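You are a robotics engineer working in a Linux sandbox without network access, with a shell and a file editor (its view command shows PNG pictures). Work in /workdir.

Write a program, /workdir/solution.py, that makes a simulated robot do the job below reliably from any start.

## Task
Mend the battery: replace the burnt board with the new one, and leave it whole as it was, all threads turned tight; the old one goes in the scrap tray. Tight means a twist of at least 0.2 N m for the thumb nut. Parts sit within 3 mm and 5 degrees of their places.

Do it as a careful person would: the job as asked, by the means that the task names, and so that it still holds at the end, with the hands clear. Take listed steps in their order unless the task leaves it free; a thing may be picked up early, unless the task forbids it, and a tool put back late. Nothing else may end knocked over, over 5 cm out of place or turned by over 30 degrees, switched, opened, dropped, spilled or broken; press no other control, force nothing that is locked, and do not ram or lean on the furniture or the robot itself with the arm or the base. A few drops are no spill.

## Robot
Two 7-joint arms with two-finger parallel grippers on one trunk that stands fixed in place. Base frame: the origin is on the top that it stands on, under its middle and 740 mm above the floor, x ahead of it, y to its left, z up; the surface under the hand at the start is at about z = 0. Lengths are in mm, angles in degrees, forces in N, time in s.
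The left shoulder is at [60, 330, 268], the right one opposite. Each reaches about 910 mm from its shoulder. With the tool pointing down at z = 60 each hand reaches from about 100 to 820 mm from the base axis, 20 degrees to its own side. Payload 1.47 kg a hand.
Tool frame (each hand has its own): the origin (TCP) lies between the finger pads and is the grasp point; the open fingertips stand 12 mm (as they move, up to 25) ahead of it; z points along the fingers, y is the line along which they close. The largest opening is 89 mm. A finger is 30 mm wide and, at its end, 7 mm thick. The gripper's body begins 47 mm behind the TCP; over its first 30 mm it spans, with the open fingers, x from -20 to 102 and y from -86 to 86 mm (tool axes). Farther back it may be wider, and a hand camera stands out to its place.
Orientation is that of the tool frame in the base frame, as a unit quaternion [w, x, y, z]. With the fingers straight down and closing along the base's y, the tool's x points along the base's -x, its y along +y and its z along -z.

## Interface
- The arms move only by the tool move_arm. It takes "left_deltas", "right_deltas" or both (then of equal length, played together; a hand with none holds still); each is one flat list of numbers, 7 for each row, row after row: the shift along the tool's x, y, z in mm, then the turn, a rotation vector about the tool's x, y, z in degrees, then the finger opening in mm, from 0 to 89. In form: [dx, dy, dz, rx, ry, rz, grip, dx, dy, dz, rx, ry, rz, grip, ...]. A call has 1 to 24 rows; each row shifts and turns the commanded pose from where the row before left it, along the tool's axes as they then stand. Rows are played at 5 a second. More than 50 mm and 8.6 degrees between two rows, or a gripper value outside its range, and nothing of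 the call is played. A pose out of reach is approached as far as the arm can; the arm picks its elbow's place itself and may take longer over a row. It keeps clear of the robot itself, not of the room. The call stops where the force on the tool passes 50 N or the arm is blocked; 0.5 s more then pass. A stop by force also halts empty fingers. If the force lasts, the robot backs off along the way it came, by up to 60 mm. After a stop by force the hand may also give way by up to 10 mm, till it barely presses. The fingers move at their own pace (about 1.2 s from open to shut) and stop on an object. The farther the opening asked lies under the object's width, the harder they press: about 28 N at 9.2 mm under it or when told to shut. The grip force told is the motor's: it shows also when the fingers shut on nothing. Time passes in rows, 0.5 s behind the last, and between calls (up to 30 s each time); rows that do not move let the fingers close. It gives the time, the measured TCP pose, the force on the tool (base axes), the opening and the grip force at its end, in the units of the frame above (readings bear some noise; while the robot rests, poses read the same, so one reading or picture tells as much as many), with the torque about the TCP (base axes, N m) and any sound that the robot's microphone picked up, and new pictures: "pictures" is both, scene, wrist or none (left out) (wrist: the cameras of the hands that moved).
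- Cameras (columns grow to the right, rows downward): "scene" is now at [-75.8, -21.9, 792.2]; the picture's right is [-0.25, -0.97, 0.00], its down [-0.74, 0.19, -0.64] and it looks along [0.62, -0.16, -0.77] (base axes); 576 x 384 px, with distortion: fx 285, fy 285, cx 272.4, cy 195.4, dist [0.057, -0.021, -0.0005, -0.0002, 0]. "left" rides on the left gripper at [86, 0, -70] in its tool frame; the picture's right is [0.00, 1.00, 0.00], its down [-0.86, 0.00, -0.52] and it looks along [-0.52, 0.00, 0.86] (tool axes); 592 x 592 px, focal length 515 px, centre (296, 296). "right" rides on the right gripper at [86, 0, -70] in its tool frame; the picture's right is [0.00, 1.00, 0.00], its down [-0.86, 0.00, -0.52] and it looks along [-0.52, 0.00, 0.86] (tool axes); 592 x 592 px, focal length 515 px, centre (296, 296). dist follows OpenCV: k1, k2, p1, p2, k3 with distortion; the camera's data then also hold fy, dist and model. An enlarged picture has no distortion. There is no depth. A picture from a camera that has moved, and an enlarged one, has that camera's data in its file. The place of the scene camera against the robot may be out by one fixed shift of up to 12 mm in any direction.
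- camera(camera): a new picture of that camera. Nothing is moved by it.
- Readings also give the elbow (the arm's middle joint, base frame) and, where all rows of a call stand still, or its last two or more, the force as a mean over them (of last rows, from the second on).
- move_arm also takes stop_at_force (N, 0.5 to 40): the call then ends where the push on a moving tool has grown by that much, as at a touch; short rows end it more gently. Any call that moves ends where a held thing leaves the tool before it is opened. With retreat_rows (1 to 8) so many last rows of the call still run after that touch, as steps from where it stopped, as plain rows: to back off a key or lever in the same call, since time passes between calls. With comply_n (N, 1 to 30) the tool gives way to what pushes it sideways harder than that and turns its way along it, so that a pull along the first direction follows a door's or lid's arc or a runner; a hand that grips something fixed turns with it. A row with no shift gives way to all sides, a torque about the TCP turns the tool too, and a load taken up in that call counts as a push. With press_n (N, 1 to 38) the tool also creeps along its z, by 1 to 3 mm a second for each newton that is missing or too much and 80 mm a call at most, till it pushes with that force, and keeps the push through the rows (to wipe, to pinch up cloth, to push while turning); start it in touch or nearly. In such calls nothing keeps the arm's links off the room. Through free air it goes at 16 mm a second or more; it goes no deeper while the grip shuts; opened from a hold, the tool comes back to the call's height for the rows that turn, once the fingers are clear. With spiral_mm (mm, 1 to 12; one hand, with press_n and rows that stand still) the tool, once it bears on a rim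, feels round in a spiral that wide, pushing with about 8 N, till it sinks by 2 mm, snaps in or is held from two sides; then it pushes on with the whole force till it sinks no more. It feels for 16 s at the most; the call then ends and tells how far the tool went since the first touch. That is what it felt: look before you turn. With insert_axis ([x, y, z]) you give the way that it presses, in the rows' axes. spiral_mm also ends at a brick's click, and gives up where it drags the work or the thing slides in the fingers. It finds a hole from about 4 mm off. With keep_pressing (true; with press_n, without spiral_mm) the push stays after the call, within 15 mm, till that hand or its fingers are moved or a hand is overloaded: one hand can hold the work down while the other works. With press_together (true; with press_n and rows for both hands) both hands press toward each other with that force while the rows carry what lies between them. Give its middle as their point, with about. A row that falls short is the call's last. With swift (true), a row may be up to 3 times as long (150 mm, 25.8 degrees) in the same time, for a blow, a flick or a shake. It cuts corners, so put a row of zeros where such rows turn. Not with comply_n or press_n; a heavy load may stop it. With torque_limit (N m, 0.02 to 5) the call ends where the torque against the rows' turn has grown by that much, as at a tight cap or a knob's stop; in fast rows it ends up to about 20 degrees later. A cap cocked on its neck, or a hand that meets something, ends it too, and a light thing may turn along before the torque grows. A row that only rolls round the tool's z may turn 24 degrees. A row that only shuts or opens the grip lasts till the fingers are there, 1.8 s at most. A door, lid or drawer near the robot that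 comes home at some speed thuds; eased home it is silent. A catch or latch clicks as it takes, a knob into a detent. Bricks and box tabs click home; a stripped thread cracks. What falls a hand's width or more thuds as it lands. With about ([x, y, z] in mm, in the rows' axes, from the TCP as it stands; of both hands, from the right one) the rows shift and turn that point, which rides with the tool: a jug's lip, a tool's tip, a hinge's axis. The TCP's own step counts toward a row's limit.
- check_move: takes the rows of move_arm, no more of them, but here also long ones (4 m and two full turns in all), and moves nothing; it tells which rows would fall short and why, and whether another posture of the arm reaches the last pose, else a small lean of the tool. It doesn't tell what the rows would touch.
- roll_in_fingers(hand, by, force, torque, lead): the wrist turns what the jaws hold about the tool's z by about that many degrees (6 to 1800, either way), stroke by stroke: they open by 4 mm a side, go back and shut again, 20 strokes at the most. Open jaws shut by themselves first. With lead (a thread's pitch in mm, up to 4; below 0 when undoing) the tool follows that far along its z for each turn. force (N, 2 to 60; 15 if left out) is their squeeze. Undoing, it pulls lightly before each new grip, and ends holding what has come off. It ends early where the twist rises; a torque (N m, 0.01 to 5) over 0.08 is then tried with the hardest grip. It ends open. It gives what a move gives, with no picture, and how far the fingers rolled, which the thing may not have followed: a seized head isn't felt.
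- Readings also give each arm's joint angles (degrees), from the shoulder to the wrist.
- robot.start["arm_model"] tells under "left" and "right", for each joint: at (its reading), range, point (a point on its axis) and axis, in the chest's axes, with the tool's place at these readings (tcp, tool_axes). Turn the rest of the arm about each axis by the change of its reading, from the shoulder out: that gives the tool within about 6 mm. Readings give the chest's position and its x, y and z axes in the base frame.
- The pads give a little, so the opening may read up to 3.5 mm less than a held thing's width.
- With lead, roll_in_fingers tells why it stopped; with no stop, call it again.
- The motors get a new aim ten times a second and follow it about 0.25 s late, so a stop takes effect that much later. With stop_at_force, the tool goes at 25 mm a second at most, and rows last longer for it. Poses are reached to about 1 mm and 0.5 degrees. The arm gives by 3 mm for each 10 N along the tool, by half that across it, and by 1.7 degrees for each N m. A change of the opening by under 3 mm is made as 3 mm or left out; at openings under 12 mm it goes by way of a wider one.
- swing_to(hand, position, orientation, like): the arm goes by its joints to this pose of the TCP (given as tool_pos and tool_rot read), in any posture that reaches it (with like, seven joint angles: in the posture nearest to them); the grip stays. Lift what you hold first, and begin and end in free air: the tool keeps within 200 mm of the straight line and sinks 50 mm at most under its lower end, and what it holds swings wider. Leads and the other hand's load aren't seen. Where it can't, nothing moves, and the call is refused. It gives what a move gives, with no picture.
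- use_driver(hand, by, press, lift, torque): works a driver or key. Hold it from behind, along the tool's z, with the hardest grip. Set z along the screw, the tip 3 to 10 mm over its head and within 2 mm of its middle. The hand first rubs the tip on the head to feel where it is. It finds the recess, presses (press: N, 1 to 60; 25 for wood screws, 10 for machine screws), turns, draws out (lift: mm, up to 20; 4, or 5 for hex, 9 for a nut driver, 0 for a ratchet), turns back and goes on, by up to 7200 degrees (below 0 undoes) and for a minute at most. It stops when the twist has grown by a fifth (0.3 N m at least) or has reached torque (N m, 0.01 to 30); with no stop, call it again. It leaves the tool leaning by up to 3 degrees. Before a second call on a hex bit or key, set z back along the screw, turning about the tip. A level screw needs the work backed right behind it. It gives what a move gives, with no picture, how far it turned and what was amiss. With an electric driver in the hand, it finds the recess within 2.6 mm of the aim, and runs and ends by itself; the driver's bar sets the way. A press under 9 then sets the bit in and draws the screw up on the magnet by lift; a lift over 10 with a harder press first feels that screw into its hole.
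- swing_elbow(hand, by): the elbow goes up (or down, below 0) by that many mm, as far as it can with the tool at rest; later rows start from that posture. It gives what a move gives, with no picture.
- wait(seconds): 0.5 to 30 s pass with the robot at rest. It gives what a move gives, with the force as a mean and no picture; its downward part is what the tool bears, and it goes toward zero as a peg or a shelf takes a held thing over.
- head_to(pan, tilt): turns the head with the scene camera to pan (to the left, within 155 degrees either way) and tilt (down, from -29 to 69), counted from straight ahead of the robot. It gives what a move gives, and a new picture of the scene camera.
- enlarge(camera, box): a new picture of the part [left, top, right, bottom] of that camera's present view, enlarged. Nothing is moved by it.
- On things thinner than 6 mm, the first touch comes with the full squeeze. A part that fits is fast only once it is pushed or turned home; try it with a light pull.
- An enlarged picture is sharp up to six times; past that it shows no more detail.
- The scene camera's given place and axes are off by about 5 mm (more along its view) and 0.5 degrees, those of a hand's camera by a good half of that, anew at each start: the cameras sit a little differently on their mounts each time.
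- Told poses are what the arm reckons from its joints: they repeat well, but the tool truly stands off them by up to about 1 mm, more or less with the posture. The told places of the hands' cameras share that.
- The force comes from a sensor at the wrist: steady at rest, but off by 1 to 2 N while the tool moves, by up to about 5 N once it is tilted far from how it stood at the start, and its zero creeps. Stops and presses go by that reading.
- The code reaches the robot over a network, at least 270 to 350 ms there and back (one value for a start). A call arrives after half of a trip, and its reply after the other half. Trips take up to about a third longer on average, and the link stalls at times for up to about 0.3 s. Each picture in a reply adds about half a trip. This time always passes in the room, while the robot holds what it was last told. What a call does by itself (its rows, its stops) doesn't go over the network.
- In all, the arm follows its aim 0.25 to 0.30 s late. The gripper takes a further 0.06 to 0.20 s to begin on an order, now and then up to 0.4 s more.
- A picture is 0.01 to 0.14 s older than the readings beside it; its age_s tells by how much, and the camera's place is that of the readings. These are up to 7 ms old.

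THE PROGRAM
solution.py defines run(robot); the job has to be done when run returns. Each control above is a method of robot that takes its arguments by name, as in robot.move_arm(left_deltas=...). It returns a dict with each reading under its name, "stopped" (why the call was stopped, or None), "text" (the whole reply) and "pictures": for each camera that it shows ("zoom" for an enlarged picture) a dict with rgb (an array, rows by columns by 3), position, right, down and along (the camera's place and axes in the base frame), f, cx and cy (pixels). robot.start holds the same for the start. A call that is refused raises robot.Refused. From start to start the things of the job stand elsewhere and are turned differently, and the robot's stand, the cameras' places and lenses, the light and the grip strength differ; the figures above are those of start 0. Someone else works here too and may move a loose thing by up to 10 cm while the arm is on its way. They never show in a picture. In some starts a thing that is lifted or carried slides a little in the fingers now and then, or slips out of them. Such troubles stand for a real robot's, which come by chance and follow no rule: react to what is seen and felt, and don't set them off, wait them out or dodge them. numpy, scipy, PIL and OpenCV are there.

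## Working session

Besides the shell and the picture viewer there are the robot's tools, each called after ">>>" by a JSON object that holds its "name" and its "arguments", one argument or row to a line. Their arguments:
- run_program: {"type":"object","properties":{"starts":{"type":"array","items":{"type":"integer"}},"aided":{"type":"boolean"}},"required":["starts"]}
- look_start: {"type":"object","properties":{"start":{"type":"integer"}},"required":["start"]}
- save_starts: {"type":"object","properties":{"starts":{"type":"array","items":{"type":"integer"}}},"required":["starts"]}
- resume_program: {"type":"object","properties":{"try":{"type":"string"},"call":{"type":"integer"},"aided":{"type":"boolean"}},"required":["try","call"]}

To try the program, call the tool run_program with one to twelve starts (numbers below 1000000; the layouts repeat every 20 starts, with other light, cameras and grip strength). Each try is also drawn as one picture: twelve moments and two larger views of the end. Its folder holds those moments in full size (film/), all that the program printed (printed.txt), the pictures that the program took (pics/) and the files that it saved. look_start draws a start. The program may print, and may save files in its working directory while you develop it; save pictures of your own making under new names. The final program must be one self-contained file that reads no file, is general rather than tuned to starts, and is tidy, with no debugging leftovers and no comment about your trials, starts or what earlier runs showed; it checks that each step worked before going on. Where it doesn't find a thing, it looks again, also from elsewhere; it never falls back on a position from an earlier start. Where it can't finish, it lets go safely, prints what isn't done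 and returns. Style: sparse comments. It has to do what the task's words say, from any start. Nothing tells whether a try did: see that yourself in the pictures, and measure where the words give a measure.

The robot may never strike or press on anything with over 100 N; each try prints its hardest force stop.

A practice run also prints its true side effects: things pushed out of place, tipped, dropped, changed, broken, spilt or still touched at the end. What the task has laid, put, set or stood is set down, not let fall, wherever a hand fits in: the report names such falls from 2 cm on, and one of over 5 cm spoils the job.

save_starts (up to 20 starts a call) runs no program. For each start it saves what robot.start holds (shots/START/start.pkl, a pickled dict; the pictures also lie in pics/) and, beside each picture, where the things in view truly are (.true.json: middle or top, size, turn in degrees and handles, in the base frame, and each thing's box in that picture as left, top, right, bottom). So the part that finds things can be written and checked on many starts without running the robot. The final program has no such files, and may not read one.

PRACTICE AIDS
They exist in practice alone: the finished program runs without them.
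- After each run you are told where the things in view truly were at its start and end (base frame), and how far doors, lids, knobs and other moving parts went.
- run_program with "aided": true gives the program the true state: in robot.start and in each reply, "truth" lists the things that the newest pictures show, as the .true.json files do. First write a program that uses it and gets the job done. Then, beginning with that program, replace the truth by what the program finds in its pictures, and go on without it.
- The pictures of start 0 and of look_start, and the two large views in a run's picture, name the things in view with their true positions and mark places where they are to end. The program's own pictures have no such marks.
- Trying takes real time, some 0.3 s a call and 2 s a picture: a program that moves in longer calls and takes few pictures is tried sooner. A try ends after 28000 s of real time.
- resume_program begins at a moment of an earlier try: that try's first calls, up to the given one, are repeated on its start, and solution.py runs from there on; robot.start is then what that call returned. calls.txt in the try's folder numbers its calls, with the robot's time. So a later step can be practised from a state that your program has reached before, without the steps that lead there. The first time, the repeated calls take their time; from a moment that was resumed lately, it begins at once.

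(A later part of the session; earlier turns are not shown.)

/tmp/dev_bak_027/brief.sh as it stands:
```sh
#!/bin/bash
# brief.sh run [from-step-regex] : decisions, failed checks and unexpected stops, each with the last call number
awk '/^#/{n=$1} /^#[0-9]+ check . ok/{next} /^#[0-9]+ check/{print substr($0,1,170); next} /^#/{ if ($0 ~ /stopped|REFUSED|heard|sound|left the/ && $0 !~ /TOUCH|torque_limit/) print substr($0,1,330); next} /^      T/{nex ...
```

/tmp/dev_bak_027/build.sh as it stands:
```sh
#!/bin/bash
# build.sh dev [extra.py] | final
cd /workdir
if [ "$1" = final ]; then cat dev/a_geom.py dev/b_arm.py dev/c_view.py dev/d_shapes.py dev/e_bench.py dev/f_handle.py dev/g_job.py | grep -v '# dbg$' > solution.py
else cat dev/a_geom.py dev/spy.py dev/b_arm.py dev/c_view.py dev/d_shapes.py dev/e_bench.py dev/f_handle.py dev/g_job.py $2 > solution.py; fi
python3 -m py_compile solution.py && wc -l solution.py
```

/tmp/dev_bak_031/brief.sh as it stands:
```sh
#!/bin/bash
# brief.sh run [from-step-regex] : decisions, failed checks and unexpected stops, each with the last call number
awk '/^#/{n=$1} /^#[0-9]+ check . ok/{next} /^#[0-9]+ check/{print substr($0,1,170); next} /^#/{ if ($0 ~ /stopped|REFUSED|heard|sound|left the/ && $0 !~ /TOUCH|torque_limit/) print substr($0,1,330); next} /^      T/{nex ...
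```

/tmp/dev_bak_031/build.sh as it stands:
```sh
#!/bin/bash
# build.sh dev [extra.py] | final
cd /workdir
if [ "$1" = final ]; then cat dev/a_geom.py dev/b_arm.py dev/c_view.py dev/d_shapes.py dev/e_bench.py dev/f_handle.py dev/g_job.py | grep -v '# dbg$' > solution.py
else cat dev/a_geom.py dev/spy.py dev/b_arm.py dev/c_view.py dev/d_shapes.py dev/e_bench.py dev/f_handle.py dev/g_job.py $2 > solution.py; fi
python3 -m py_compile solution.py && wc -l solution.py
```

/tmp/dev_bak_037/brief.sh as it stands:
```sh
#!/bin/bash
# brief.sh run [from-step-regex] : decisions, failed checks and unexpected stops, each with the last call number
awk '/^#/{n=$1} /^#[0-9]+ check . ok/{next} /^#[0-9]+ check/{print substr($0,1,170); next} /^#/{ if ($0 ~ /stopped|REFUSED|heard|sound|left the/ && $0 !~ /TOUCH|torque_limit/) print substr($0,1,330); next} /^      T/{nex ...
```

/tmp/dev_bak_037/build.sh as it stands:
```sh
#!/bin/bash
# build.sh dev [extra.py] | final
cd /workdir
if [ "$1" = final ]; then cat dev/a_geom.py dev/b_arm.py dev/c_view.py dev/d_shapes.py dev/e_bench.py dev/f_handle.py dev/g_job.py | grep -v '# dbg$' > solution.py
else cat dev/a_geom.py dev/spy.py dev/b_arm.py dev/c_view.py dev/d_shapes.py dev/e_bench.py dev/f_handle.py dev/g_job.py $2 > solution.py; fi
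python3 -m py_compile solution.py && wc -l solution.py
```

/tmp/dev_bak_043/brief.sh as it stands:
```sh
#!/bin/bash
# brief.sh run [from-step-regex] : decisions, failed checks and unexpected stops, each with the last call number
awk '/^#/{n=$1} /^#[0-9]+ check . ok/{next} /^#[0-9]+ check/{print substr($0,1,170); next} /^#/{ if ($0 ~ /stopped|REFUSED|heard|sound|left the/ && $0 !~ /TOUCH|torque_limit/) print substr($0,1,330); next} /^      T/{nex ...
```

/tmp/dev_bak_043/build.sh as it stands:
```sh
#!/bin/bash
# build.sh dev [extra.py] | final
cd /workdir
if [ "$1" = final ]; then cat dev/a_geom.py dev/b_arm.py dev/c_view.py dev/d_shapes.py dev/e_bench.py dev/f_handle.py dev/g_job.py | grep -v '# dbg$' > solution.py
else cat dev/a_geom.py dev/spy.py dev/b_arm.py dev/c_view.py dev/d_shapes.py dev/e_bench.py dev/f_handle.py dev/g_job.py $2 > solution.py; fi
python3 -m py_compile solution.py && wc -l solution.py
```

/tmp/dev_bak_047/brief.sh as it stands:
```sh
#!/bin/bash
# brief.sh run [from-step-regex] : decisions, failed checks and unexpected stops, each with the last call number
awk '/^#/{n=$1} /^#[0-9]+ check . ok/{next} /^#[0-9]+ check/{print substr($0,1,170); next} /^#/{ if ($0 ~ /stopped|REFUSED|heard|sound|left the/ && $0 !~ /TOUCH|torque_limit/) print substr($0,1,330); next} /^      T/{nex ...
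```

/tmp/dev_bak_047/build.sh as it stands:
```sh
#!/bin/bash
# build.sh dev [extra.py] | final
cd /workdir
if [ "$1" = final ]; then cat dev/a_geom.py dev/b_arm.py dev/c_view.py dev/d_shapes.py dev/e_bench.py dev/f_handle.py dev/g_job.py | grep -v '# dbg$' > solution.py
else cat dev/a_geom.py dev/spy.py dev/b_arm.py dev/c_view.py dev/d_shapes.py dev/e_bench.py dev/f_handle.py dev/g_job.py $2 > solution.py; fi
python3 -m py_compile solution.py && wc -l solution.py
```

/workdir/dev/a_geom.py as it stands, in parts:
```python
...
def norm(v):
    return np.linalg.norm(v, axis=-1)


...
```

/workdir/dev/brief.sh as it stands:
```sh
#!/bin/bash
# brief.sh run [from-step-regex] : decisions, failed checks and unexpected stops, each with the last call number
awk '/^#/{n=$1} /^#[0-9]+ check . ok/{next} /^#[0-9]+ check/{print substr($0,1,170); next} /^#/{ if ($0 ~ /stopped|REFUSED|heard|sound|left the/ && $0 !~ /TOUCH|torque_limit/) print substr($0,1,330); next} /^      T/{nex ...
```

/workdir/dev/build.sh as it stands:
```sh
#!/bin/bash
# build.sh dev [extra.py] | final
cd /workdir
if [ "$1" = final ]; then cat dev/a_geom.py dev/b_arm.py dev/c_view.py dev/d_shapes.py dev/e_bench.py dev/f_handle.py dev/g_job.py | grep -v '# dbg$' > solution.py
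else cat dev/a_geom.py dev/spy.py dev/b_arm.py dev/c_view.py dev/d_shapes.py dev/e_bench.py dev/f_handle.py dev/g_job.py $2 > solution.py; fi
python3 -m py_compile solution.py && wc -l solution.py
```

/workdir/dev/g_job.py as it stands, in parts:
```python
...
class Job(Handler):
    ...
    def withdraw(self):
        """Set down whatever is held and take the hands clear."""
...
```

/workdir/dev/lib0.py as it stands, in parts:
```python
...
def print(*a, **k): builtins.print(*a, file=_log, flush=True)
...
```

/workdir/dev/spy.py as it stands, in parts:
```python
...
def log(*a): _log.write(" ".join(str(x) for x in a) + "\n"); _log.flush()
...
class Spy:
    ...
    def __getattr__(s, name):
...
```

```bash
cd /workdir; cat > dev/x_drop.py <<'EOF'


class Dropper(Spy):
    """test only: opens the fingers in mid-carry, so that the recovery is exercised"""
    job = None
    def move_arm(s, **k):
        call = Spy.__getattr__(s, "move_arm")
        side = "left" if "left_deltas" in k else "right"
        arm = s.job and s.job.arms[side == "right"]
        rows = np.reshape(k[side + "_deltas"], (-1, 7))
        free = arm and arm.held and len(k) == 1 and norm(rows[:, :3]).sum() > 30 and arm.tool[2, 3] > 45
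        if free and s.drops.get(arm.held.name, 0) < 2 and s.rng.random() < (0.4 if len(rows) > 5 else 0.08):
            s.drops[arm.held.name] = s.drops.get(arm.held.name, 0) + 1
            i, g = s.rng.integers(len(rows)), rows[0, 6]
            rows = np.vstack([rows, np.zeros((4, 7))])[:i + 5]
            rows[i:, 6] = min(89, arm.gap + 7); rows[i + 3:, :6] = 0; rows[-1, 6] = g
            rows = np.vstack([rows, rows[-1:]])
            for part in np.array_split(rows, 1 + len(rows) // 25):
                r = call(**{side + "_deltas": part.ravel().tolist()})
            log("   DROPPED", arm.held.name, r[side + "_tool_pos"], [(x["centre"], x["tilt"]) for x in s.truth if x["name"][:5] == arm.held.name[:5] or x["name"][-5:] == arm.held.name[-5:] == "hatch"])
            return dict(r, stopped="the held thing left the tool; the commanded pose is now the measured one")
        return call(**k)


def run(robot):
    robot = Dropper(robot)
    robot.rng, robot.drops = np.random.default_rng(int(abs(robot.start["left_tool_pos"][0] * 1000 + robot.start["pictures"]["scene"]["position"][0] * 10)) + SEED), {}
    job = robot.job = Job(robot)
    steps = job.steps()
    for done, (name, step) in enumerate(steps):
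        log("==", name)
        try:
            step()
        except Exception as trouble:
            log(traceback.format_exc())
            print(f"Stopped: {trouble} ({name})")
            break
    else:
        print("done", robot.drops)
    robot.job = None
    job.withdraw()
SEED = 0
EOF
dev/build.sh dev dev/x_drop.py
```

```text
1829 solution.py
```

>>> {"name": "run_program", "arguments": {
  "starts": [390,391,392,393,394,395,396,397,398,399,420,421],
  "aided": true
}}

```text
start 390: the program ran to its end; ended at 385 s after 178 calls; force stops 0; side effects: none; picture: runs/050_start390/film.png
truly, at the start (base frame, mm): new board middle [271.0, -40.0, 8.0], turned -142.0 degrees; service hatch middle [570.0, -40.0, 79.0], turned 0.0 degrees; thumb nut middle [500.0, -40.0, 79.0], turned 0.0 degrees; thumb nut middle [640.0, -40.0, 79.0], turned 0.0 degrees; scrap top [872.0, -102.0, 4.0], turned -4.0 degrees; leaflet middle [563.0, 204.0, 133.0], turned 14.0 degrees; scooter pack middle [540.0, -40.0, 44.0], turned 0.0 degrees
truly, at the end (base frame, mm): new board middle [271.0, -40.0, 8.0], turned -142.0 degrees; service hatch middle [545.0, -266.0, 11.0], turned -6.0 degrees; thumb nut middle [575.0, -153.0, 8.0], turned -62.0 degrees; thumb nut middle [481.0, -160.0, 8.0], turned 163.0 degrees; burnt board middle [832.0, -101.0, 27.0], turned -14.0 degrees; scrap top [872.0, -102.0, 4.0], turned -4.0 degrees; scrap tray middle [872.0, -102.0, 15.0], turned -4.0 degrees; scooter pack middle [540.0, -40.0, 44.0], turned 0.0 degrees; leaflet middle [563.0, 204.0, 133.0], turned 14.0 degrees
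Stopped: no hand can bring the burnt board to its place (put the burnt board in the scrap tray)

start 391: the program ran to its end; ended at 1077 s after 544 calls; force stops 1, the hardest at 50 N; side effects: none; picture: runs/050_start391/film.png
truly, at the start (base frame, mm): service hatch middle [260.0, 230.0, 79.0], turned -90.0 degrees; thumb nut middle [260.0, 300.0, 79.0], turned -90.0 degrees; thumb nut middle [260.0, 160.0, 79.0], turned -90.0 degrees; scrap top [164.0, -11.0, 4.0], turned -116.0 degrees; leaflet middle [512.0, 282.0, 133.0], turned -92.0 degrees; scooter pack middle [260.0, 260.0, 44.0], turned -90.0 degrees; scrap tray middle [164.0, -11.0, 15.0], turned -116.0 degrees
truly, at the end (base frame, mm): new board middle [260.0, 229.0, 58.0], turned -90.0 degrees; service hatch middle [259.0, 230.0, 78.0], turned -90.0 degrees; thumb nut middle [259.0, 299.0, 79.0], turned 9.0 degrees; thumb nut middle [259.0, 159.0, 79.0], turned 130.0 degrees; burnt board middle [165.0, -8.0, 12.0], turned -116.0 degrees; scrap top [164.0, -11.0, 4.0], turned -116.0 degrees; scooter pack middle [259.0, 259.0, 44.0], turned -90.0 degrees; leaflet middle [538.0, 278.0, 133.0], turned -86.0 degrees; scrap tray middle [164.0, -11.0, 15.0], turned -116.0 degrees
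done {'thumb nut': 2, 'hatch': 2}

start 392: the program ran to its end; ended at 976 s after 487 calls; force stops 0; side effects: none; picture: runs/050_start392/film.png
truly, at the start (base frame, mm): new board middle [49.0, 136.0, 8.0], turned -108.0 degrees; service hatch middle [260.0, -70.0, 79.0], turned -90.0 degrees; thumb nut middle [260.0, 0.0, 79.0], turned -90.0 degrees; thumb nut middle [260.0, -140.0, 79.0], turned -90.0 degrees; scrap top [204.0, -313.0, 4.0], turned -110.0 degrees; leaflet middle [532.0, -201.0, 133.0], turned -85.0 degrees; scooter pack middle [260.0, -40.0, 44.0], turned -90.0 degrees; scrap tray middle [204.0, -313.0, 15.0], turned -110.0 degrees
truly, at the end (base frame, mm): service hatch middle [260.0, -70.0, 78.0], turned -90.0 degrees; thumb nut middle [260.0, -1.0, 79.0], turned 6.0 degrees; thumb nut middle [260.0, -141.0, 79.0], turned -72.0 degrees; burnt board middle [204.0, -311.0, 12.0], turned -110.0 degrees; scrap top [204.0, -313.0, 4.0], turned -110.0 degrees; scooter pack middle [260.0, -41.0, 44.0], turned -90.0 degrees; leaflet middle [532.0, -201.0, 133.0], turned -85.0 degrees; scrap tray middle [204.0, -313.0, 15.0], turned -110.0 degrees
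done {'thumb nut': 2, 'burnt board': 1}

start 393: the program ran to its end; ended at 714 s after 369 calls; force stops 0; side effects: none; picture: runs/050_start393/film.png
truly, at the start (base frame, mm): new board middle [241.0, 285.0, 8.0], turned -114.0 degrees; service hatch middle [260.0, 30.0, 79.0], turned -90.0 degrees; thumb nut middle [260.0, 100.0, 79.0], turned -90.0 degrees; thumb nut middle [260.0, -40.0, 79.0], turned -90.0 degrees; scrap top [272.0, -278.0, 4.0], turned -69.0 degrees; leaflet middle [512.0, -76.0, 133.0], turned -81.0 degrees; scooter pack middle [260.0, 60.0, 44.0], turned -90.0 degrees; scrap tray middle [272.0, -278.0, 15.0], turned -69.0 degrees
truly, at the end (base frame, mm): new board middle [241.0, 285.0, 8.0], turned -114.0 degrees; service hatch middle [425.0, 232.0, 11.0], turned 2.0 degrees; thumb nut middle [601.0, 333.0, 13.0], turned 58.0 degrees; thumb nut middle [400.0, 201.0, 8.0], turned -138.0 degrees; burnt board middle [260.0, 29.0, 58.0], turned -90.0 degrees; scrap top [272.0, -278.0, 4.0], turned -69.0 degrees; scooter pack middle [260.0, 59.0, 44.0], turned -90.0 degrees; leaflet middle [512.0, -76.0, 133.0], turned -81.0 degrees
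Stopped: the hatch doesn't stay in the fingers or doesn't go to its place (take off the hatch)

start 394: the program ran to its end; ended at 1311 s after 652 calls; force stops 0; side effects: none; picture: runs/050_start394/film.png
truly, at the start (base frame, mm): new board middle [186.0, 286.0, 8.0], turned 72.0 degrees; service hatch middle [260.0, 30.0, 79.0], turned -90.0 degrees; thumb nut middle [260.0, 100.0, 79.0], turned -90.0 degrees; thumb nut middle [260.0, -40.0, 79.0], turned -90.0 degrees; scrap top [250.0, -250.0, 4.0], turned -82.0 degrees; leaflet middle [515.0, -17.0, 133.0], turned -105.0 degrees; scrap tray middle [250.0, -250.0, 15.0], turned -82.0 degrees; scooter pack middle [260.0, 60.0, 44.0], turned -90.0 degrees
truly, at the end (base frame, mm): service hatch middle [260.0, 29.0, 78.0], turned -90.0 degrees; thumb nut middle [260.0, 100.0, 79.0], turned 88.0 degrees; thumb nut middle [260.0, -40.0, 79.0], turned -35.0 degrees; burnt board middle [250.0, -251.0, 12.0], turned -82.0 degrees; scrap top [250.0, -250.0, 4.0], turned -82.0 degrees; scooter pack middle [260.0, 60.0, 44.0], turned -90.0 degrees; leaflet middle [515.0, -17.0, 133.0], turned -105.0 degrees; scrap tray middle [250.0, -250.0, 15.0], turned -82.0 degrees
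done {'hatch': 2, 'burnt board': 1, 'new board': 1, 'thumb nut': 2}

start 395: the program ran to its end; ended at 906 s after 533 calls; force stops 0; side effects: none; picture: runs/050_start395/film.png
truly, at the start (base frame, mm): new board middle [157.0, 210.0, 8.0], turned -151.0 degrees; service hatch middle [260.0, -70.0, 79.0], turned -90.0 degrees; thumb nut middle [260.0, 0.0, 79.0], turned -90.0 degrees; thumb nut middle [260.0, -140.0, 79.0], turned -90.0 degrees; scrap top [260.0, -329.0, 4.0], turned -99.0 degrees; leaflet middle [544.0, -130.0, 133.0], turned -84.0 degrees; scooter pack middle [260.0, -40.0, 44.0], turned -90.0 degrees; scrap tray middle [260.0, -329.0, 15.0], turned -99.0 degrees
truly, at the end (base frame, mm): service hatch middle [260.0, -70.0, 78.0], turned -90.0 degrees; thumb nut middle [260.0, 0.0, 79.0], turned -78.0 degrees; thumb nut middle [260.0, -140.0, 79.0], turned -50.0 degrees; burnt board middle [259.0, -329.0, 12.0], turned -99.0 degrees; scrap top [260.0, -329.0, 4.0], turned -99.0 degrees; scooter pack middle [260.0, -40.0, 44.0], turned -90.0 degrees; leaflet middle [544.0, -130.0, 133.0], turned -84.0 degrees; scrap tray middle [260.0, -329.0, 15.0], turned -99.0 degrees
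done {'thumb nut': 1, 'hatch': 1, 'burnt board': 2}

start 396: the program ran to its end; ended at 1015 s after 536 calls; force stops 0; side effects: none; picture: runs/050_start396/film.png
truly, at the start (base frame, mm): new board middle [467.0, -246.0, 8.0], turned -161.0 degrees; service hatch middle [570.0, -40.0, 79.0], turned 0.0 degrees; thumb nut middle [500.0, -40.0, 79.0], turned 0.0 degrees; thumb nut middle [640.0, -40.0, 79.0], turned 0.0 degrees; scrap top [832.0, -117.0, 4.0], turned -21.0 degrees; scooter pack middle [540.0, -40.0, 44.0], turned 0.0 degrees; leaflet middle [682.0, 213.0, 133.0], turned -21.0 degrees
truly, at the end (base frame, mm): service hatch middle [569.0, -40.0, 78.0], turned 0.0 degrees; thumb nut middle [500.0, -40.0, 79.0], turned -68.0 degrees; thumb nut middle [640.0, -40.0, 79.0], turned 27.0 degrees; burnt board middle [832.0, -116.0, 12.0], turned -21.0 degrees; scrap top [832.0, -117.0, 4.0], turned -21.0 degrees; scooter pack middle [540.0, -40.0, 44.0], turned 0.0 degrees; leaflet middle [682.0, 213.0, 133.0], turned -21.0 degrees; scrap tray middle [832.0, -117.0, 15.0], turned -21.0 degrees
done {'thumb nut': 2, 'burnt board': 1, 'new board': 1, 'hatch': 1}

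start 397: the program ran to its end; ended at 1082 s after 542 calls; force stops 0; side effects: none; picture: runs/050_start397/film.png
truly, at the start (base frame, mm): new board middle [204.0, 217.0, 8.0], turned 25.0 degrees; service hatch middle [260.0, -170.0, 79.0], turned -90.0 degrees; thumb nut middle [260.0, -100.0, 79.0], turned -90.0 degrees; thumb nut middle [260.0, -240.0, 79.0], turned -90.0 degrees; leaflet middle [453.0, -125.0, 133.0], turned -96.0 degrees; scooter pack middle [260.0, -140.0, 44.0], turned -90.0 degrees
truly, at the end (base frame, mm): service hatch middle [260.0, -170.0, 78.0], turned -90.0 degrees; thumb nut middle [259.0, -99.0, 79.0], turned -63.0 degrees; thumb nut middle [259.0, -239.0, 79.0], turned -146.0 degrees; burnt board middle [165.0, -495.0, 12.0], turned -104.0 degrees; scrap top [170.0, -478.0, 4.0], turned -104.0 degrees; scooter pack middle [259.0, -139.0, 44.0], turned -90.0 degrees; leaflet middle [453.0, -125.0, 133.0], turned -96.0 degrees; scrap tray middle [170.0, -478.0, 15.0], turned -104.0 degrees
done {'thumb nut': 2, 'hatch': 2, 'burnt board': 2, 'new board': 1}

start 398: the program ran to its end; ended at 822 s after 453 calls; force stops 0; side effects: rp nut1 on the floor; picture: runs/050_start398/film.png
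truly, at the start (base frame, mm): service hatch middle [260.0, 130.0, 79.0], turned -90.0 degrees; thumb nut middle [260.0, 200.0, 79.0], turned -90.0 degrees; thumb nut middle [260.0, 60.0, 79.0], turned -90.0 degrees; scrap top [152.0, -72.0, 4.0], turned -86.0 degrees; leaflet middle [506.0, 106.0, 133.0], turned -91.0 degrees; scooter pack middle [260.0, 160.0, 44.0], turned -90.0 degrees
truly, at the end (base frame, mm): service hatch middle [260.0, 130.0, 79.0], turned -90.0 degrees; thumb nut middle [277.0, -44.0, 8.0], turned 163.0 degrees; burnt board middle [153.0, -74.0, 12.0], turned -86.0 degrees; scrap top [152.0, -72.0, 4.0], turned -86.0 degrees
Stopped: the thumb nut is not to be found (screw a thumb nut on tight)

start 399: the program ran to its end; ended at 1156 s after 586 calls; force stops 0; side effects: none; picture: runs/050_start399/film.png
truly, at the start (base frame, mm): new board middle [246.0, 323.0, 8.0], turned -79.0 degrees; service hatch middle [260.0, 30.0, 79.0], turned -90.0 degrees; thumb nut middle [260.0, 100.0, 79.0], turned -90.0 degrees; thumb nut middle [260.0, -40.0, 79.0], turned -90.0 degrees; scrap top [262.0, -259.0, 4.0], turned -123.0 degrees; leaflet middle [527.0, 44.0, 133.0], turned -94.0 degrees; scooter pack middle [260.0, 60.0, 44.0], turned -90.0 degrees; scrap tray middle [262.0, -259.0, 15.0], turned -123.0 degrees
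truly, at the end (base frame, mm): service hatch middle [260.0, 31.0, 78.0], turned -90.0 degrees; thumb nut middle [260.0, 100.0, 79.0], turned 96.0 degrees; thumb nut middle [260.0, -40.0, 79.0], turned 11.0 degrees; burnt board middle [260.0, -265.0, 12.0], turned 57.0 degrees; scrap top [262.0, -262.0, 4.0], turned -123.0 degrees; scooter pack middle [260.0, 60.0, 44.0], turned -90.0 degrees; leaflet middle [528.0, 44.0, 133.0], turned -94.0 degrees; scrap tray middle [262.0, -262.0, 15.0], turned -123.0 degrees
done {'thumb nut': 2, 'burnt board': 1, 'new board': 1, 'hatch': 1}

start 420: the program ran to its end; ended at 941 s after 469 calls; force stops 0; side effects: none; picture: runs/050_start420/film.png
truly, at the start (base frame, mm): new board middle [386.0, -210.0, 8.0], turned 16.0 degrees; service hatch middle [570.0, -40.0, 79.0], turned 0.0 degrees; thumb nut middle [500.0, -40.0, 79.0], turned 0.0 degrees; thumb nut middle [640.0, -40.0, 79.0], turned 0.0 degrees; scrap top [873.0, -109.0, 4.0], turned 27.0 degrees; scooter pack middle [540.0, -40.0, 44.0], turned 0.0 degrees; leaflet middle [661.0, 206.0, 133.0], turned -16.0 degrees
truly, at the end (base frame, mm): service hatch middle [570.0, -39.0, 78.0], turned 0.0 degrees; thumb nut middle [500.0, -40.0, 79.0], turned 5.0 degrees; thumb nut middle [640.0, -39.0, 79.0], turned 178.0 degrees; burnt board middle [874.0, -109.0, 12.0], turned 27.0 degrees; scrap top [873.0, -109.0, 4.0], turned 27.0 degrees; scooter pack middle [540.0, -40.0, 44.0], turned 0.0 degrees; leaflet middle [661.0, 206.0, 133.0], turned -16.0 degrees; scrap tray middle [873.0, -109.0, 15.0], turned 27.0 degrees
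done {'thumb nut': 2, 'hatch': 2, 'new board': 1}

start 421: the program ran to its end; ended at 1424 s after 727 calls; force stops 1, the hardest at 50 N; side effects: none; picture: runs/050_start421/film.png
truly, at the start (base frame, mm): new board middle [249.0, 224.0, 8.0], turned -23.0 degrees; service hatch middle [160.0, -20.0, 79.0], turned -90.0 degrees; thumb nut middle [160.0, 50.0, 79.0], turned -90.0 degrees; thumb nut middle [160.0, -90.0, 79.0], turned -90.0 degrees; scrap top [226.0, -312.0, 4.0], turned -69.0 degrees; leaflet middle [458.0, 0.0, 133.0], turned -83.0 degrees; scooter pack middle [160.0, 10.0, 44.0], turned -90.0 degrees; scrap tray middle [226.0, -312.0, 15.0], turned -69.0 degrees
truly, at the end (base frame, mm): service hatch middle [159.0, -20.0, 78.0], turned -90.0 degrees; thumb nut middle [160.0, 50.0, 79.0], turned -64.0 degrees; thumb nut middle [160.0, -90.0, 79.0], turned 42.0 degrees; burnt board middle [226.0, -312.0, 12.0], turned -69.0 degrees; scrap top [226.0, -312.0, 4.0], turned -69.0 degrees; scooter pack middle [160.0, 10.0, 44.0], turned -90.0 degrees; leaflet middle [460.0, 0.0, 133.0], turned -84.0 degrees; scrap tray middle [226.0, -312.0, 15.0], turned -69.0 degrees
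done {'hatch': 2, 'burnt board': 2, 'new board': 1, 'thumb nut': 2}
```

```bash
cd /workdir; grep -h DROPPED runs/050_*/log.txt | wc -l; echo 390; dev/brief.sh 050_start390/ "burnt board in" | cut -c1-200 | head -40; echo 393; dev/brief.sh 050_start393/ "take off the hatch" | cut -c1-170 | head -40
```

```text
59
390
#143 == put the burnt board in the scrap tray
#143 way burnt board right 5.9 grip 0/35 (865.6 -97.8 4.0|-4.3 0.0) rolls 43 30 stretch 397 641 z 137
#146 seen burnt board 0.96 (570.1 -40.0 50.2|0.2 0.0) 0
#146 way burnt board right 5.9 grip 0/35 (865.6 -97.8 4.0|-4.3 0.0) rolls 43 30 stretch 397 641 z 137
#155 DROPPED burnt board [564.0, -39.9, 138.1] [([570.0, -40.0, 58.0], 0)]
#155 MISSING burnt board
#159 seen burnt board 0.98 (570.9 -39.7 50.2|-0.3 0.0) 0
#159 way burnt board right 5.9 grip 0/35 (865.6 -97.8 4.0|-4.3 0.0) rolls 44 30 stretch 398 641 z 137
#162 seen burnt board 0.94 (570.8 -40.0 50.2|-0.3 0.0) 0
#162 way burnt board right 5.9 grip 0/35 (865.6 -97.8 4.0|-4.3 0.0) rolls 44 30 stretch 398 641 z 137
#173 DROPPED burnt board [820.1, -95.6, 93.9] [([832.0, -101.0, 27.0], 17)]
#173 MISSING burnt board
#176 seen burnt board 0.85 (829.8 -101.0 20.8|-13.5 17.7) 0
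#176 step()
#176 way = self.take(thing, final)
#176 way = self.approach(thing, goals)
#176 raise Trouble(f"no hand can bring the {thing.name} to its place")
#176 <run_path>.Trouble: no hand can bring the burnt board to its place
393
#170 == take off the hatch
#170 way hatch left 3.0 grip 0/0 (420.0 300.0 0.0|-0.1 0.0) rolls 34 -5 stretch 296 285 z 210
#177 seen hatch 0.97 (259.3 29.5 68.1|90.1 0.0) 0
#177 way hatch left 3.0 grip 0/0 (420.0 300.0 0.0|-0.1 0.0) rolls 33 -5 stretch 295 285 z 210
#186 move_ L t408 n23 g0.0 p[418.1,297.4,101.2] yaw-0.3 tilt0.5 q[-24,-9,30,149,8,39,-1] F[0.2,0.1,0.3] Mz0.00 gap0.0/18 heard: thud
#186 DROPPED hatch [418.1, 297.4, 101.2] [([425.0, 232.0, 11.0], 180)]
#186 MISSING hatch
#190 seen hatch 0.86 (425.3 232.6 17.4|2.1 0.3) 0
#190 way hatch left 2.0 grip 0/0 (440.0 300.0 0.0|-29.9 0.0) rolls -17 25 stretch 305 305 z 102
#193 seen hatch 0.85 (424.9 232.6 16.7|2.3 0.1) 0
#193 way hatch left 2.0 grip 0/0 (440.0 300.0 0.0|-29.9 0.0) rolls -17 25 stretch 303 305 z 102
#202 MISSING hatch
#206 seen hatch 0.86 (424.7 232.5 16.9|2.2 0.2) 0
#206 way hatch left 4.2 grip 180/0 (440.0 300.0 0.0|150.1 0.0) rolls 163 25 stretch 303 305 z 102
#210 seen hatch 0.85 (424.7 232.8 16.7|-177.7 0.2) 0
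#210 way hatch left 4.2 grip 180/0 (440.0 300.0 0.0|150.1 0.0) rolls 163 25 stretch 303 305 z 102
#219 MISSING hatch
#223 seen hatch 0.87 (424.6 232.2 16.9|2.2 0.2) 0
#223 way hatch left 6.0 grip 0/0 (440.0 300.0 0.0|-29.9 0.0) rolls -17 25 stretch 303 305 z 102
#226 seen hatch 0.86 (424.6 232.4 16.7|2.3 0.1) 0
#226 way hatch left 6.0 grip 0/0 (440.0 300.0 0.0|-29.9 0.0) rolls -17 25 stretch 303 305 z 102
#235 MISSING hatch
#239 seen hatch 0.86 (424.6 232.3 17.0|2.2 0.2) 0
#239 way hatch left 8.2 grip 180/0 (440.0 300.0 0.0|150.1 0.0) rolls 163 25 stretch 303 305 z 102
#243 seen hatch 0.87 (424.8 232.9 16.8|-177.7 0.2) 0
#243 way hatch left 8.2 grip 180/0 (440.0 300.0 0.0|150.1 0.0) rolls 163 25 stretch 303 305 z 102
#250 MISSING hatch
#254 seen hatch 0.87 (424.1 232.0 16.9|2.2 0.3) 0
#254 way hatch left 10.0 grip 0/0 (440.0 300.0 0.0|-29.9 0.0) rolls -17 25 stretch 302 305 z 102
#257 seen hatch 0.86 (424.9 232.5 16.6|2.2 0.1) 0
#257 way hatch left 10.0 grip 0/0 (440.0 300.0 0.0|-29.9 0.0) rolls -17 25 stretch 303 305 z 102
#266 MISSING hatch
#270 seen hatch 0.86 (424.8 232.5 17.0|2.2 0.1) 0
#270 way hatch left 11.0 grip 90/0 (440.0 300.0 0.0|-29.9 0.0) rolls -107 -65 stretch 303 305 z 102
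#273 seen hatch 0.90 (424.9 232.3 17.0|2.2 0.2) 0
#273 way hatch left 11.0 grip 90/0 (440.0 300.0 0.0|-29.9 0.0) rolls -107 -65 stretch 304 305 z 102
#282 MISSING hatch
#287 seen hatch 0.87 (424.3 232.2 17.1|2.2 0.2) 0
#287 way hatch left 11.3 grip 0/20 (440.0 300.0 0.0|-29.9 0.0) rolls -23 34 stretch 224 233 z 106
#290 seen hatch 0.87 (425.1 232.8 16.9|2.3 0.3) 0
```

```bash
cd /workdir; for s in 391 421 398; do echo == $s; dev/brief.sh 050_start$s/ | grep -B7 -A3 "force on the tool passed\|50 N\|BUMP" | cut -c1-250 | head -40; done; dev/brief.sh 050_start398/ | grep -A12 "DROPPED thumb" | tail -32 | cut -c1-200
```

```text
== 391
#311 seen new board 0.92 (260.6 229.0 50.0|-90.2 0.0) 0
#311 pack (260.0 259.4 -0.2|-90.0 0.0) 1.00
#311 == fit the hatch
#311 way hatch right 1.2 grip 180/0 (260.1 229.4 68.0|-90.0 0.0) rolls 33 -20 stretch 451 524 z 350
#317 seen hatch 1.00 (500.3 -39.8 0.0|0.4 0.1) 0
#317 way hatch right 1.2 grip 180/0 (258.8 229.5 68.0|-89.9 0.0) rolls 33 -20 stretch 451 523 z 350
#328 move_ R t654 n15 g0.0 p[499.8,-39.8,292.5] yaw0.8 tilt0.0 q[33,9,0,94,0,75,32] F[-0.1,0.3,-0.3] Mz0.01 gap0.0/23 heard: thud / stopped in row 6 (right hand): the held thing left the tool; the commanded pose is now the measured one
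#329 move_ R t656 n14 g0.0 p[525.6,81.2,193.7] yaw30.0 tilt0.5 q[36,31,6,80,-3,68,13] F[0.2,0.5,2.3] Mz-0.02 gap0.0/0 stopped in row 9 (right hand): the force on the tool passed its limit at 50 N (the readings are from after the stop); the commanded 
#329 DROPPED hatch [525.6, 81.2, 193.7] [([499.0, -39.0, 11.0], 0)]
#329 MISSING hatch
#333 seen hatch 0.00 False 1
== 421
#266 pack (158.4 11.1 0.3|-90.0 0.0) 1.00
#267 DROPPED new board [157.4, -18.5, 107.0] [([155.0, -18.0, 65.0], 12)]
#267 MISSING new board
#271 seen new board 0.85 (155.1 -18.4 55.3|-90.0 7.3) 0
#271 way new board right 3.2 grip 180/15 (158.4 -18.9 50.0|-90.0 0.0) rolls -15 -21 stretch 201 193 z 149
#274 seen new board 0.98 (155.5 -17.7 56.3|-90.1 10.8) 0
#274 way new board right 3.2 grip 180/15 (158.4 -18.9 50.0|-90.0 0.0) rolls -13 -21 stretch 199 193 z 149
#277 move_ R {'stop_at_force': 8} t564 n9 g25.0 p[149.5,-17.9,89.3] yaw92.6 tilt15.0 q[48,-23,34,168,15,19,-23] F[-0.4,-0.3,-0.2] Mz-0.04 gap24.8/0 stopped in row 9 (right hand): the force on the tool passed its limit at 50 N (the readings are from a
#279 MISSING new board
#284 seen new board 1.00 (155.3 -18.9 54.5|-90.2 11.7) 0
#284 way new board right 3.9 grip 90/-15 (158.4 -18.9 50.0|-90.0 0.0) rolls 73 65 stretch 288 283 z 149
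== 398
#131 DROPPED thumb nut [278.7, -56.7, 151.3] [([159.0, 121.0, 8.0], 0), ([277.0, -44.0, 8.0], 0)]
#131 MISSING thumb nut
#136 seen thumb nut 1.00 (277.3 -45.0 0.0|-0.0 0.0) 0
#136 == take off the hatch
#136 way hatch right 2.5 grip 180/0 (340.0 -200.0 0.0|-30.0 0.0) rolls -24 -125 stretch 432 233 z 152
#139 seen hatch 0.97 (260.8 128.9 67.7|89.9 0.1) 0
#139 way hatch right 2.5 grip 180/0 (340.0 -200.0 0.0|-30.0 0.0) rolls -24 -125 stretch 432 233 z 152
#148 DROPPED hatch [261.1, 128.3, 153.3] [([259.0, 130.0, 79.0], 0)]
#148 MISSING hatch
#152 seen hatch 0.98 (260.4 129.4 67.7|89.7 0.1) 0
#152 way hatch right 2.5 grip 180/0 (340.0 -200.0 0.0|-30.0 0.0) rolls -23 -125 stretch 432 233 z 152
#155 seen hatch 0.97 (260.3 129.4 67.8|89.7 0.1) 0
#155 way hatch right 2.5 grip 180/0 (340.0 -200.0 0.0|-30.0 0.0) rolls -23 -125 stretch 433 233 z 152
--
#355 DROPPED thumb nut [319.3, -118.2, 42.6] [([378.0, -127.0, 8.0], 180), ([277.0, -44.0, 8.0], 0)]
#355 MISSING thumb nut
#359 seen thumb nut 1.00 (378.2 -127.2 -0.0|-4.4 0.0) 0
#359 way thumb nut right 2.2 grip -120/0 (260.7 199.1 78.0|-90.0 0.0) rolls 152 -81 stretch 301 497 z 153
#363 seen thumb nut 0.90 (378.7 -127.4 0.1|0.0 0.0) 1
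#363 way thumb nut right 5.0 grip -60/57 (320.0 -220.0 0.0|-0.0 0.0) rolls 120 18 stretch 384 315 z 150
#366 seen thumb nut 0.90 (378.9 -127.6 0.1|-0.0 0.0) 1
#366 way thumb nut right 5.0 grip -60/57 (320.0 -220.0 0.0|-0.0 0.0) rolls 120 18 stretch 384 315 z 150
#381 put thumb nut [0. 0. 0.] height -0.34
#387 seen thumb nut 0.85 (304.7 -221.5 -0.1|-0.2 0.0) 2
#387 way thumb nut left 3.7 grip 180/0 (380.0 460.0 0.0|-60.0 0.0) rolls 114 115 stretch 526 307 z 210
#393 seen thumb nut 0.92 (305.1 -220.4 -0.1|0.7 0.0) 2
#393 way thumb nut left 3.7 grip 180/0 (380.0 460.0 0.0|-60.0 0.0) rolls 113 115 stretch 525 307 z 210
```

```bash
cd /workdir; awk '/^#393 /{f=1} f' runs/050_start398/log.txt | grep -v "^   sight\|check . ok" | cut -c1-230 | sed 's/q\[[^]]*\]//' | head -50
```

```text
#393 move_ L {'pictures': 'wrist'} t715 n1 g60.0 p[297.7,-224.2,99.5] yaw179.9 tilt0.3  F[0.5,0.1,-0.7] Mz0.01 gap60.3/0 
   seen thumb nut 0.92 (305.1 -220.4 -0.1|0.7 0.0) 2
   way thumb nut left 3.7 grip 180/0 (380.0 460.0 0.0|-60.0 0.0) rolls 113 115 stretch 525 307 z 210
#395 move_ L  t718 n2 g36.0 p[298.0,-223.2,65.0] yaw-179.2 tilt0.3  F[0.5,0.0,-0.8] Mz0.01 gap36.3/0 
#396 move_ L  t719 n2 g36.0 p[300.6,-220.3,64.9] yaw-179.2 tilt0.3  F[0.6,-0.1,-0.6] Mz0.00 gap36.3/0 
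#397 move_ L  t720 n2 g36.0 p[299.5,-220.6,64.0] yaw-179.7 tilt0.4  F[0.5,-0.1,-0.5] Mz0.00 gap36.3/0 
#398 move_ L  t721 n2 g36.0 p[300.2,-220.4,64.4] yaw-179.2 tilt0.3  F[0.6,0.0,-0.6] Mz0.01 gap36.3/0 
#399 move_ L {'stop_at_force': 8} t724 n9 g36.0 p[300.1,-220.8,28.5] yaw-179.2 tilt0.3  F[0.6,0.0,-0.8] Mz0.00 gap36.3/0 
#400 move_ L  t726 n1 g13.2 p[300.2,-220.8,28.9] yaw-179.2 tilt0.3  F[0.6,0.2,-0.5] Mz0.00 gap25.5/22 
      T (thumbn,[306,-220,13],91,90)
#401 move_ L {'stop_at_force': 12} t728 n5 g13.2 p[300.0,-220.7,48.4] yaw-179.2 tilt0.3  F[0.5,0.2,-1.3] Mz0.01 gap25.5/22 
      T (thumbn,[306,-220,32],91,90)
#402 move_ L  t729 n2 g13.2 p[300.3,-220.4,84.2] yaw-179.2 tilt0.3  F[0.6,-0.1,-1.2] Mz0.00 gap25.5/22 
      T (thumbn,[307,-220,68],91,90)
#404 move_ L  t736 n24 g13.2 p[339.8,387.5,148.5] yaw-80.2 tilt42.2  F[-0.4,-0.1,-1.1] Mz0.02 gap25.5/22 
      T (thumbn,[344,383,132],-116,50)
#405 move_ L  t737 n7 g13.2 p[347.2,510.7,120.0] yaw-59.8 tilt50.3  F[-0.1,0.2,-0.4] Mz-0.01 gap13.3/0 heard: thud / stopped in row 5 (left hand): the held thing left the tool; the commanded pose is now t
      T (thumbn,[123,738,15],155,107)
   MISSING thumb nut
#406 move_ L  t739 n2 g13.2 p[346.9,510.6,159.6] yaw-59.9 tilt50.2  F[-0.5,-0.1,-0.6] Mz0.05 gap13.3/0 heard: thud, thud
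      T (thumbn,[-377,451,-695],46,96)
#408 move_ L  t742 n9 g89.0 p[350.8,504.1,239.3] yaw-74.1 tilt0.3  F[0.4,0.2,-0.7] Mz0.01 gap88.8/0 
      T (thumbn,[1311,-1540,-727],138,90)
#409 move_ L {'pictures': 'wrist'} t744 n1 g89.0 p[350.8,504.1,239.5] yaw-74.1 tilt0.3  F[0.6,0.1,-0.7] Mz0.00 gap88.8/0 
      T (thumbn,[1784,-1969,-727],-42,90)
   seen thumb nut -0.73 (259.9 199.7 74.0|-90.1 0.0) 0
#411 move_ L  t750 n24 g89.0 p[350.1,504.1,238.8] yaw106.0 tilt0.0  F[0.5,0.1,-0.8] Mz0.00 gap88.8/0 
      T (thumbn,[3688,-3696,-727],138,90)
#412 move_ L  t753 n9 g89.0 p[349.5,504.7,239.0] yaw166.2 tilt0.0  F[0.4,0.1,-0.8] Mz0.00 gap88.8/0 
      T (thumbn,[4096,-4066,-727],-42,90)
#413 move_ L {'pictures': 'wrist'} t754 n1 g89.0 p[349.6,504.6,239.0] yaw166.1 tilt0.0  F[0.4,0.2,-0.6] Mz0.00 gap88.8/0 
      T (thumbn,[4186,-4147,-727],138,90)
   seen thumb nut -0.73 (259.9 199.7 74.0|-90.1 0.0) 0
#415 move_ L  t760 n24 g89.0 p[350.0,504.2,239.1] yaw-14.2 tilt0.2  F[0.4,0.2,-0.5] Mz0.01 gap88.8/0 
      T (thumbn,[4252,-4208,-727],138,90)
#416 move_ L  t763 n9 g89.0 p[350.2,504.0,239.1] yaw-73.7 tilt0.2  F[0.5,0.3,-0.7] Mz0.01 gap88.8/0 
#417 move_ L {'pictures': 'wrist'} t764 n1 g89.0 p[350.2,504.1,239.0] yaw-73.7 tilt0.2  F[0.5,0.2,-0.8] Mz0.01 gap88.8/0 
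   seen thumb nut -0.73 (259.9 199.7 74.0|-90.1 0.0) 0
#419 move_ L  t766 n7 g89.0 p[349.9,504.4,379.0] yaw-74.2 tilt0.2  F[0.6,0.1,-0.8] Mz0.01 gap88.8/0 
#420 move_ L {'pictures': 'wrist'} t768 n1 g89.0 p[349.8,504.5,378.7] yaw-74.2 tilt0.2  F[0.6,0.2,-0.7] Mz0.01 gap88.8/0 
   seen thumb nut -0.73 (259.9 199.7 74.0|-90.1 0.0) 0
#422 move_ L  t774 n24 g89.0 p[350.0,504.6,378.5] yaw106.3 tilt0.1  F[0.3,-0.2,-0.8] Mz0.02 gap88.8/0 
#423 move_ L  t777 n9 g89.0 p[350.0,504.7,378.7] yaw166.0 tilt0.2  F[0.5,0.2,-0.9] Mz0.01 gap88.8/0 
#424 move_ L {'pictures': 'wrist'} t778 n1 g89.0 p[350.2,504.4,378.9] yaw165.9 tilt0.2  F[0.5,0.1,-0.7] Mz0.01 gap88.8/0 
   seen thumb nut -0.73 (259.9 199.7 74.0|-90.1 0.0) 0
   seen thumb nut -0.73 (259.9 199.7 74.0|-90.1 0.0) 0
#425 head_ R {'pan': 48.83818722723125, 'tilt': 49.3510407809864} t780 n0 g p[220.3,-520.9,578.3] yaw-68.7 tilt0.1  F[0.0,0.0,-0.5] Mz0.01 gap88.4/0 
   spot thumb nut 0.17 (260.0 -44.0 0.0|0.0 0.0)
#427 move_ L  t781 n1 g89.0 p[350.2,504.4,378.9] yaw165.9 tilt0.2  F[0.5,0.1,-0.9] Mz0.00 gap88.8/0 
#429 move_ L  t783 n2 g89.0 p[350.2,504.4,378.9] yaw165.9 tilt0.2  F[0.4,0.2,-0.7] Mz0.00 gap88.8/0 
```

```bash
cd /workdir; grep -h DROPPED runs/050_*/log.txt | cut -c1-170
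```

```text
   DROPPED thumb nut [539.6, -160.2, 96.1] [([581.0, -144.0, 8.0], 180), ([640.0, -40.0, 79.0], 0)]
   DROPPED thumb nut [576.6, -170.2, 92.9] [([575.0, -153.0, 8.0], 0), ([640.0, -40.0, 79.0], 0)]
   DROPPED hatch [540.2, -259.7, 100.3] [([545.0, -266.0, 11.0], 0)]
   DROPPED burnt board [564.0, -39.9, 138.1] [([570.0, -40.0, 58.0], 0)]
   DROPPED burnt board [820.1, -95.6, 93.9] [([832.0, -101.0, 27.0], 17)]
   DROPPED thumb nut [306.6, 117.1, 148.4] [([286.0, 173.0, 80.0], 0), ([260.0, 160.0, 79.0], 0)]
   DROPPED thumb nut [293.1, 19.9, 95.8] [([344.0, -128.0, 8.0], 180), ([260.0, 160.0, 79.0], 0)]
   DROPPED hatch [525.6, 81.2, 193.7] [([499.0, -39.0, 11.0], 0)]
   DROPPED hatch [350.0, 147.9, 349.5] [([369.0, 114.0, 11.0], 0)]
   DROPPED thumb nut [260.1, -0.4, 155.3] [([239.0, -31.0, 80.0], 180), ([260.0, -140.0, 79.0], 0)]
   DROPPED thumb nut [248.4, 133.0, 152.4] [([253.0, 233.0, 8.0], 180), ([260.0, -140.0, 79.0], 0)]
   DROPPED burnt board [212.4, -292.2, 104.9] [([207.0, -301.0, 12.0], 0)]
   DROPPED thumb nut [339.9, 159.6, 152.3] [([579.0, 297.0, 13.0], 90), ([260.0, -40.0, 79.0], 0)]
   DROPPED hatch [418.1, 297.4, 101.2] [([425.0, 232.0, 11.0], 180)]
   DROPPED hatch [340.5, 379.9, 101.0] [([345.0, 386.0, 11.0], 0)]
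   DROPPED burnt board [243.6, -250.6, 100.4] [([243.0, -248.0, 12.0], 0)]
   DROPPED new board [241.5, 120.9, 151.3] [([236.0, 140.0, 76.0], 0)]
   DROPPED hatch [341.6, 268.2, 154.4] [([346.0, 330.0, 11.0], 0)]
   DROPPED thumb nut [311.9, 161.8, 161.1] [([358.0, 177.0, 13.0], 90), ([300.0, 281.0, 8.0], 0)]
   DROPPED thumb nut [276.2, 36.4, 169.6] [([261.0, 100.0, 79.0], 0), ([284.0, 71.0, 79.0], 0)]
   DROPPED thumb nut [279.7, 178.3, 42.4] [([379.0, 139.0, 8.0], 0), ([281.0, 178.0, 8.0], 0)]
   DROPPED hatch [419.4, 240.6, 46.8] [([418.0, 239.0, 11.0], 0)]
   DROPPED burnt board [263.5, -330.6, 135.0] [([270.0, -287.0, 27.0], 18)]
   DROPPED burnt board [268.6, -291.6, 106.4] [([267.0, -289.0, 27.0], 18)]
   DROPPED thumb nut [545.9, -130.0, 149.5] [([494.0, -272.0, 13.0], 90), ([640.0, -40.0, 79.0], 0)]
   DROPPED thumb nut [598.4, -250.9, 94.3] [([596.0, -257.0, 8.0], 0), ([640.0, -40.0, 79.0], 0)]
   DROPPED burnt board [672.3, -65.8, 137.6] [([620.0, -55.0, 84.0], 18)]
   DROPPED new board [472.4, -238.6, 148.2] [([460.0, -247.0, 8.0], 0)]
   DROPPED hatch [278.4, 128.4, 85.6] [([280.0, 130.0, 11.0], 0)]
   DROPPED thumb nut [139.5, 60.7, 149.5] [([160.0, -121.0, 8.0], 0), ([88.0, 64.0, 13.0], 90)]
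   DROPPED thumb nut [380.7, 205.0, 97.6] [([160.0, -121.0, 8.0], 0), ([297.0, 248.0, 8.0], 0)]
   DROPPED hatch [212.9, 56.2, 150.4] [([226.0, 42.0, 16.0], 8)]
   DROPPED hatch [226.0, 46.2, 90.7] [([228.0, 50.0, 15.0], 7)]
   DROPPED burnt board [217.1, -438.1, 138.3] [([272.0, -443.0, 26.0], 20)]
   DROPPED burnt board [175.6, -501.5, 102.6] [([176.0, -499.0, 12.0], 0)]
   DROPPED new board [258.5, -167.4, 108.0] [([259.0, -170.0, 62.0], 5)]
   DROPPED thumb nut [278.7, -56.7, 151.3] [([159.0, 121.0, 8.0], 0), ([277.0, -44.0, 8.0], 0)]
   DROPPED hatch [261.1, 128.3, 153.3] [([259.0, 130.0, 79.0], 0)]
   DROPPED hatch [340.7, -198.3, 43.0] [([341.0, -198.0, 11.0], 0)]
   DROPPED burnt board [158.9, -73.2, 102.7] [([166.0, -57.0, 12.0], 0)]
   DROPPED burnt board [152.8, -74.5, 62.7] [([154.0, -68.0, 12.0], 0)]
   DROPPED thumb nut [319.3, -118.2, 42.6] [([378.0, -127.0, 8.0], 180), ([277.0, -44.0, 8.0], 0)]
   DROPPED thumb nut [325.4, 219.8, 151.5] [([386.0, 251.0, 8.0], 180), ([260.0, -40.0, 79.0], 0)]
   DROPPED thumb nut [351.9, 200.6, 151.6] [([383.0, 343.0, 8.0], 0), ([388.0, 173.0, 8.0], 0)]
   DROPPED burnt board [266.6, -178.0, 134.5] [([279.0, -120.0, 33.0], 6)]
   DROPPED new board [262.6, 61.1, 150.3] [([261.0, 135.0, 83.0], 9)]
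   DROPPED hatch [330.1, 169.4, 166.8] [([374.0, 179.0, 25.0], 10)]
   DROPPED thumb nut [539.8, -160.3, 148.6] [([672.0, -116.0, 8.0], 180), ([640.0, -40.0, 79.0], 0)]
   DROPPED thumb nut [583.7, -90.5, 151.9] [([565.0, -216.0, 8.0], 0), ([595.0, -110.0, 13.0], 90)]
   DROPPED hatch [352.6, 29.9, 151.2] [([368.0, 34.0, 21.0], 16)]
   DROPPED new board [568.2, -40.8, 148.5] [([555.0, -52.0, 76.0], 0)]
   DROPPED hatch [353.2, 31.4, 152.8] [([299.0, 43.0, 11.0], 0)]
   DROPPED hatch [158.6, -18.8, 152.9] [([159.0, -19.0, 79.0], 0)]
   DROPPED hatch [207.5, 123.7, 152.1] [([296.0, 74.0, 11.0], 0)]
   DROPPED burnt board [225.0, -309.5, 134.1] [([220.0, -268.0, 27.0], 18)]
   DROPPED burnt board [225.4, -310.8, 67.3] [([230.0, -314.0, 12.0], 0)]
   DROPPED new board [157.4, -18.5, 107.0] [([155.0, -18.0, 65.0], 12)]
   DROPPED thumb nut [254.8, -42.4, 151.2] [([160.0, 50.0, 79.0], 0), ([311.0, 63.0, 8.0], 180)]
   DROPPED thumb nut [399.4, -279.4, 207.7] [([160.0, 50.0, 79.0], 0), ([269.0, 62.0, 13.0], 90)]
```

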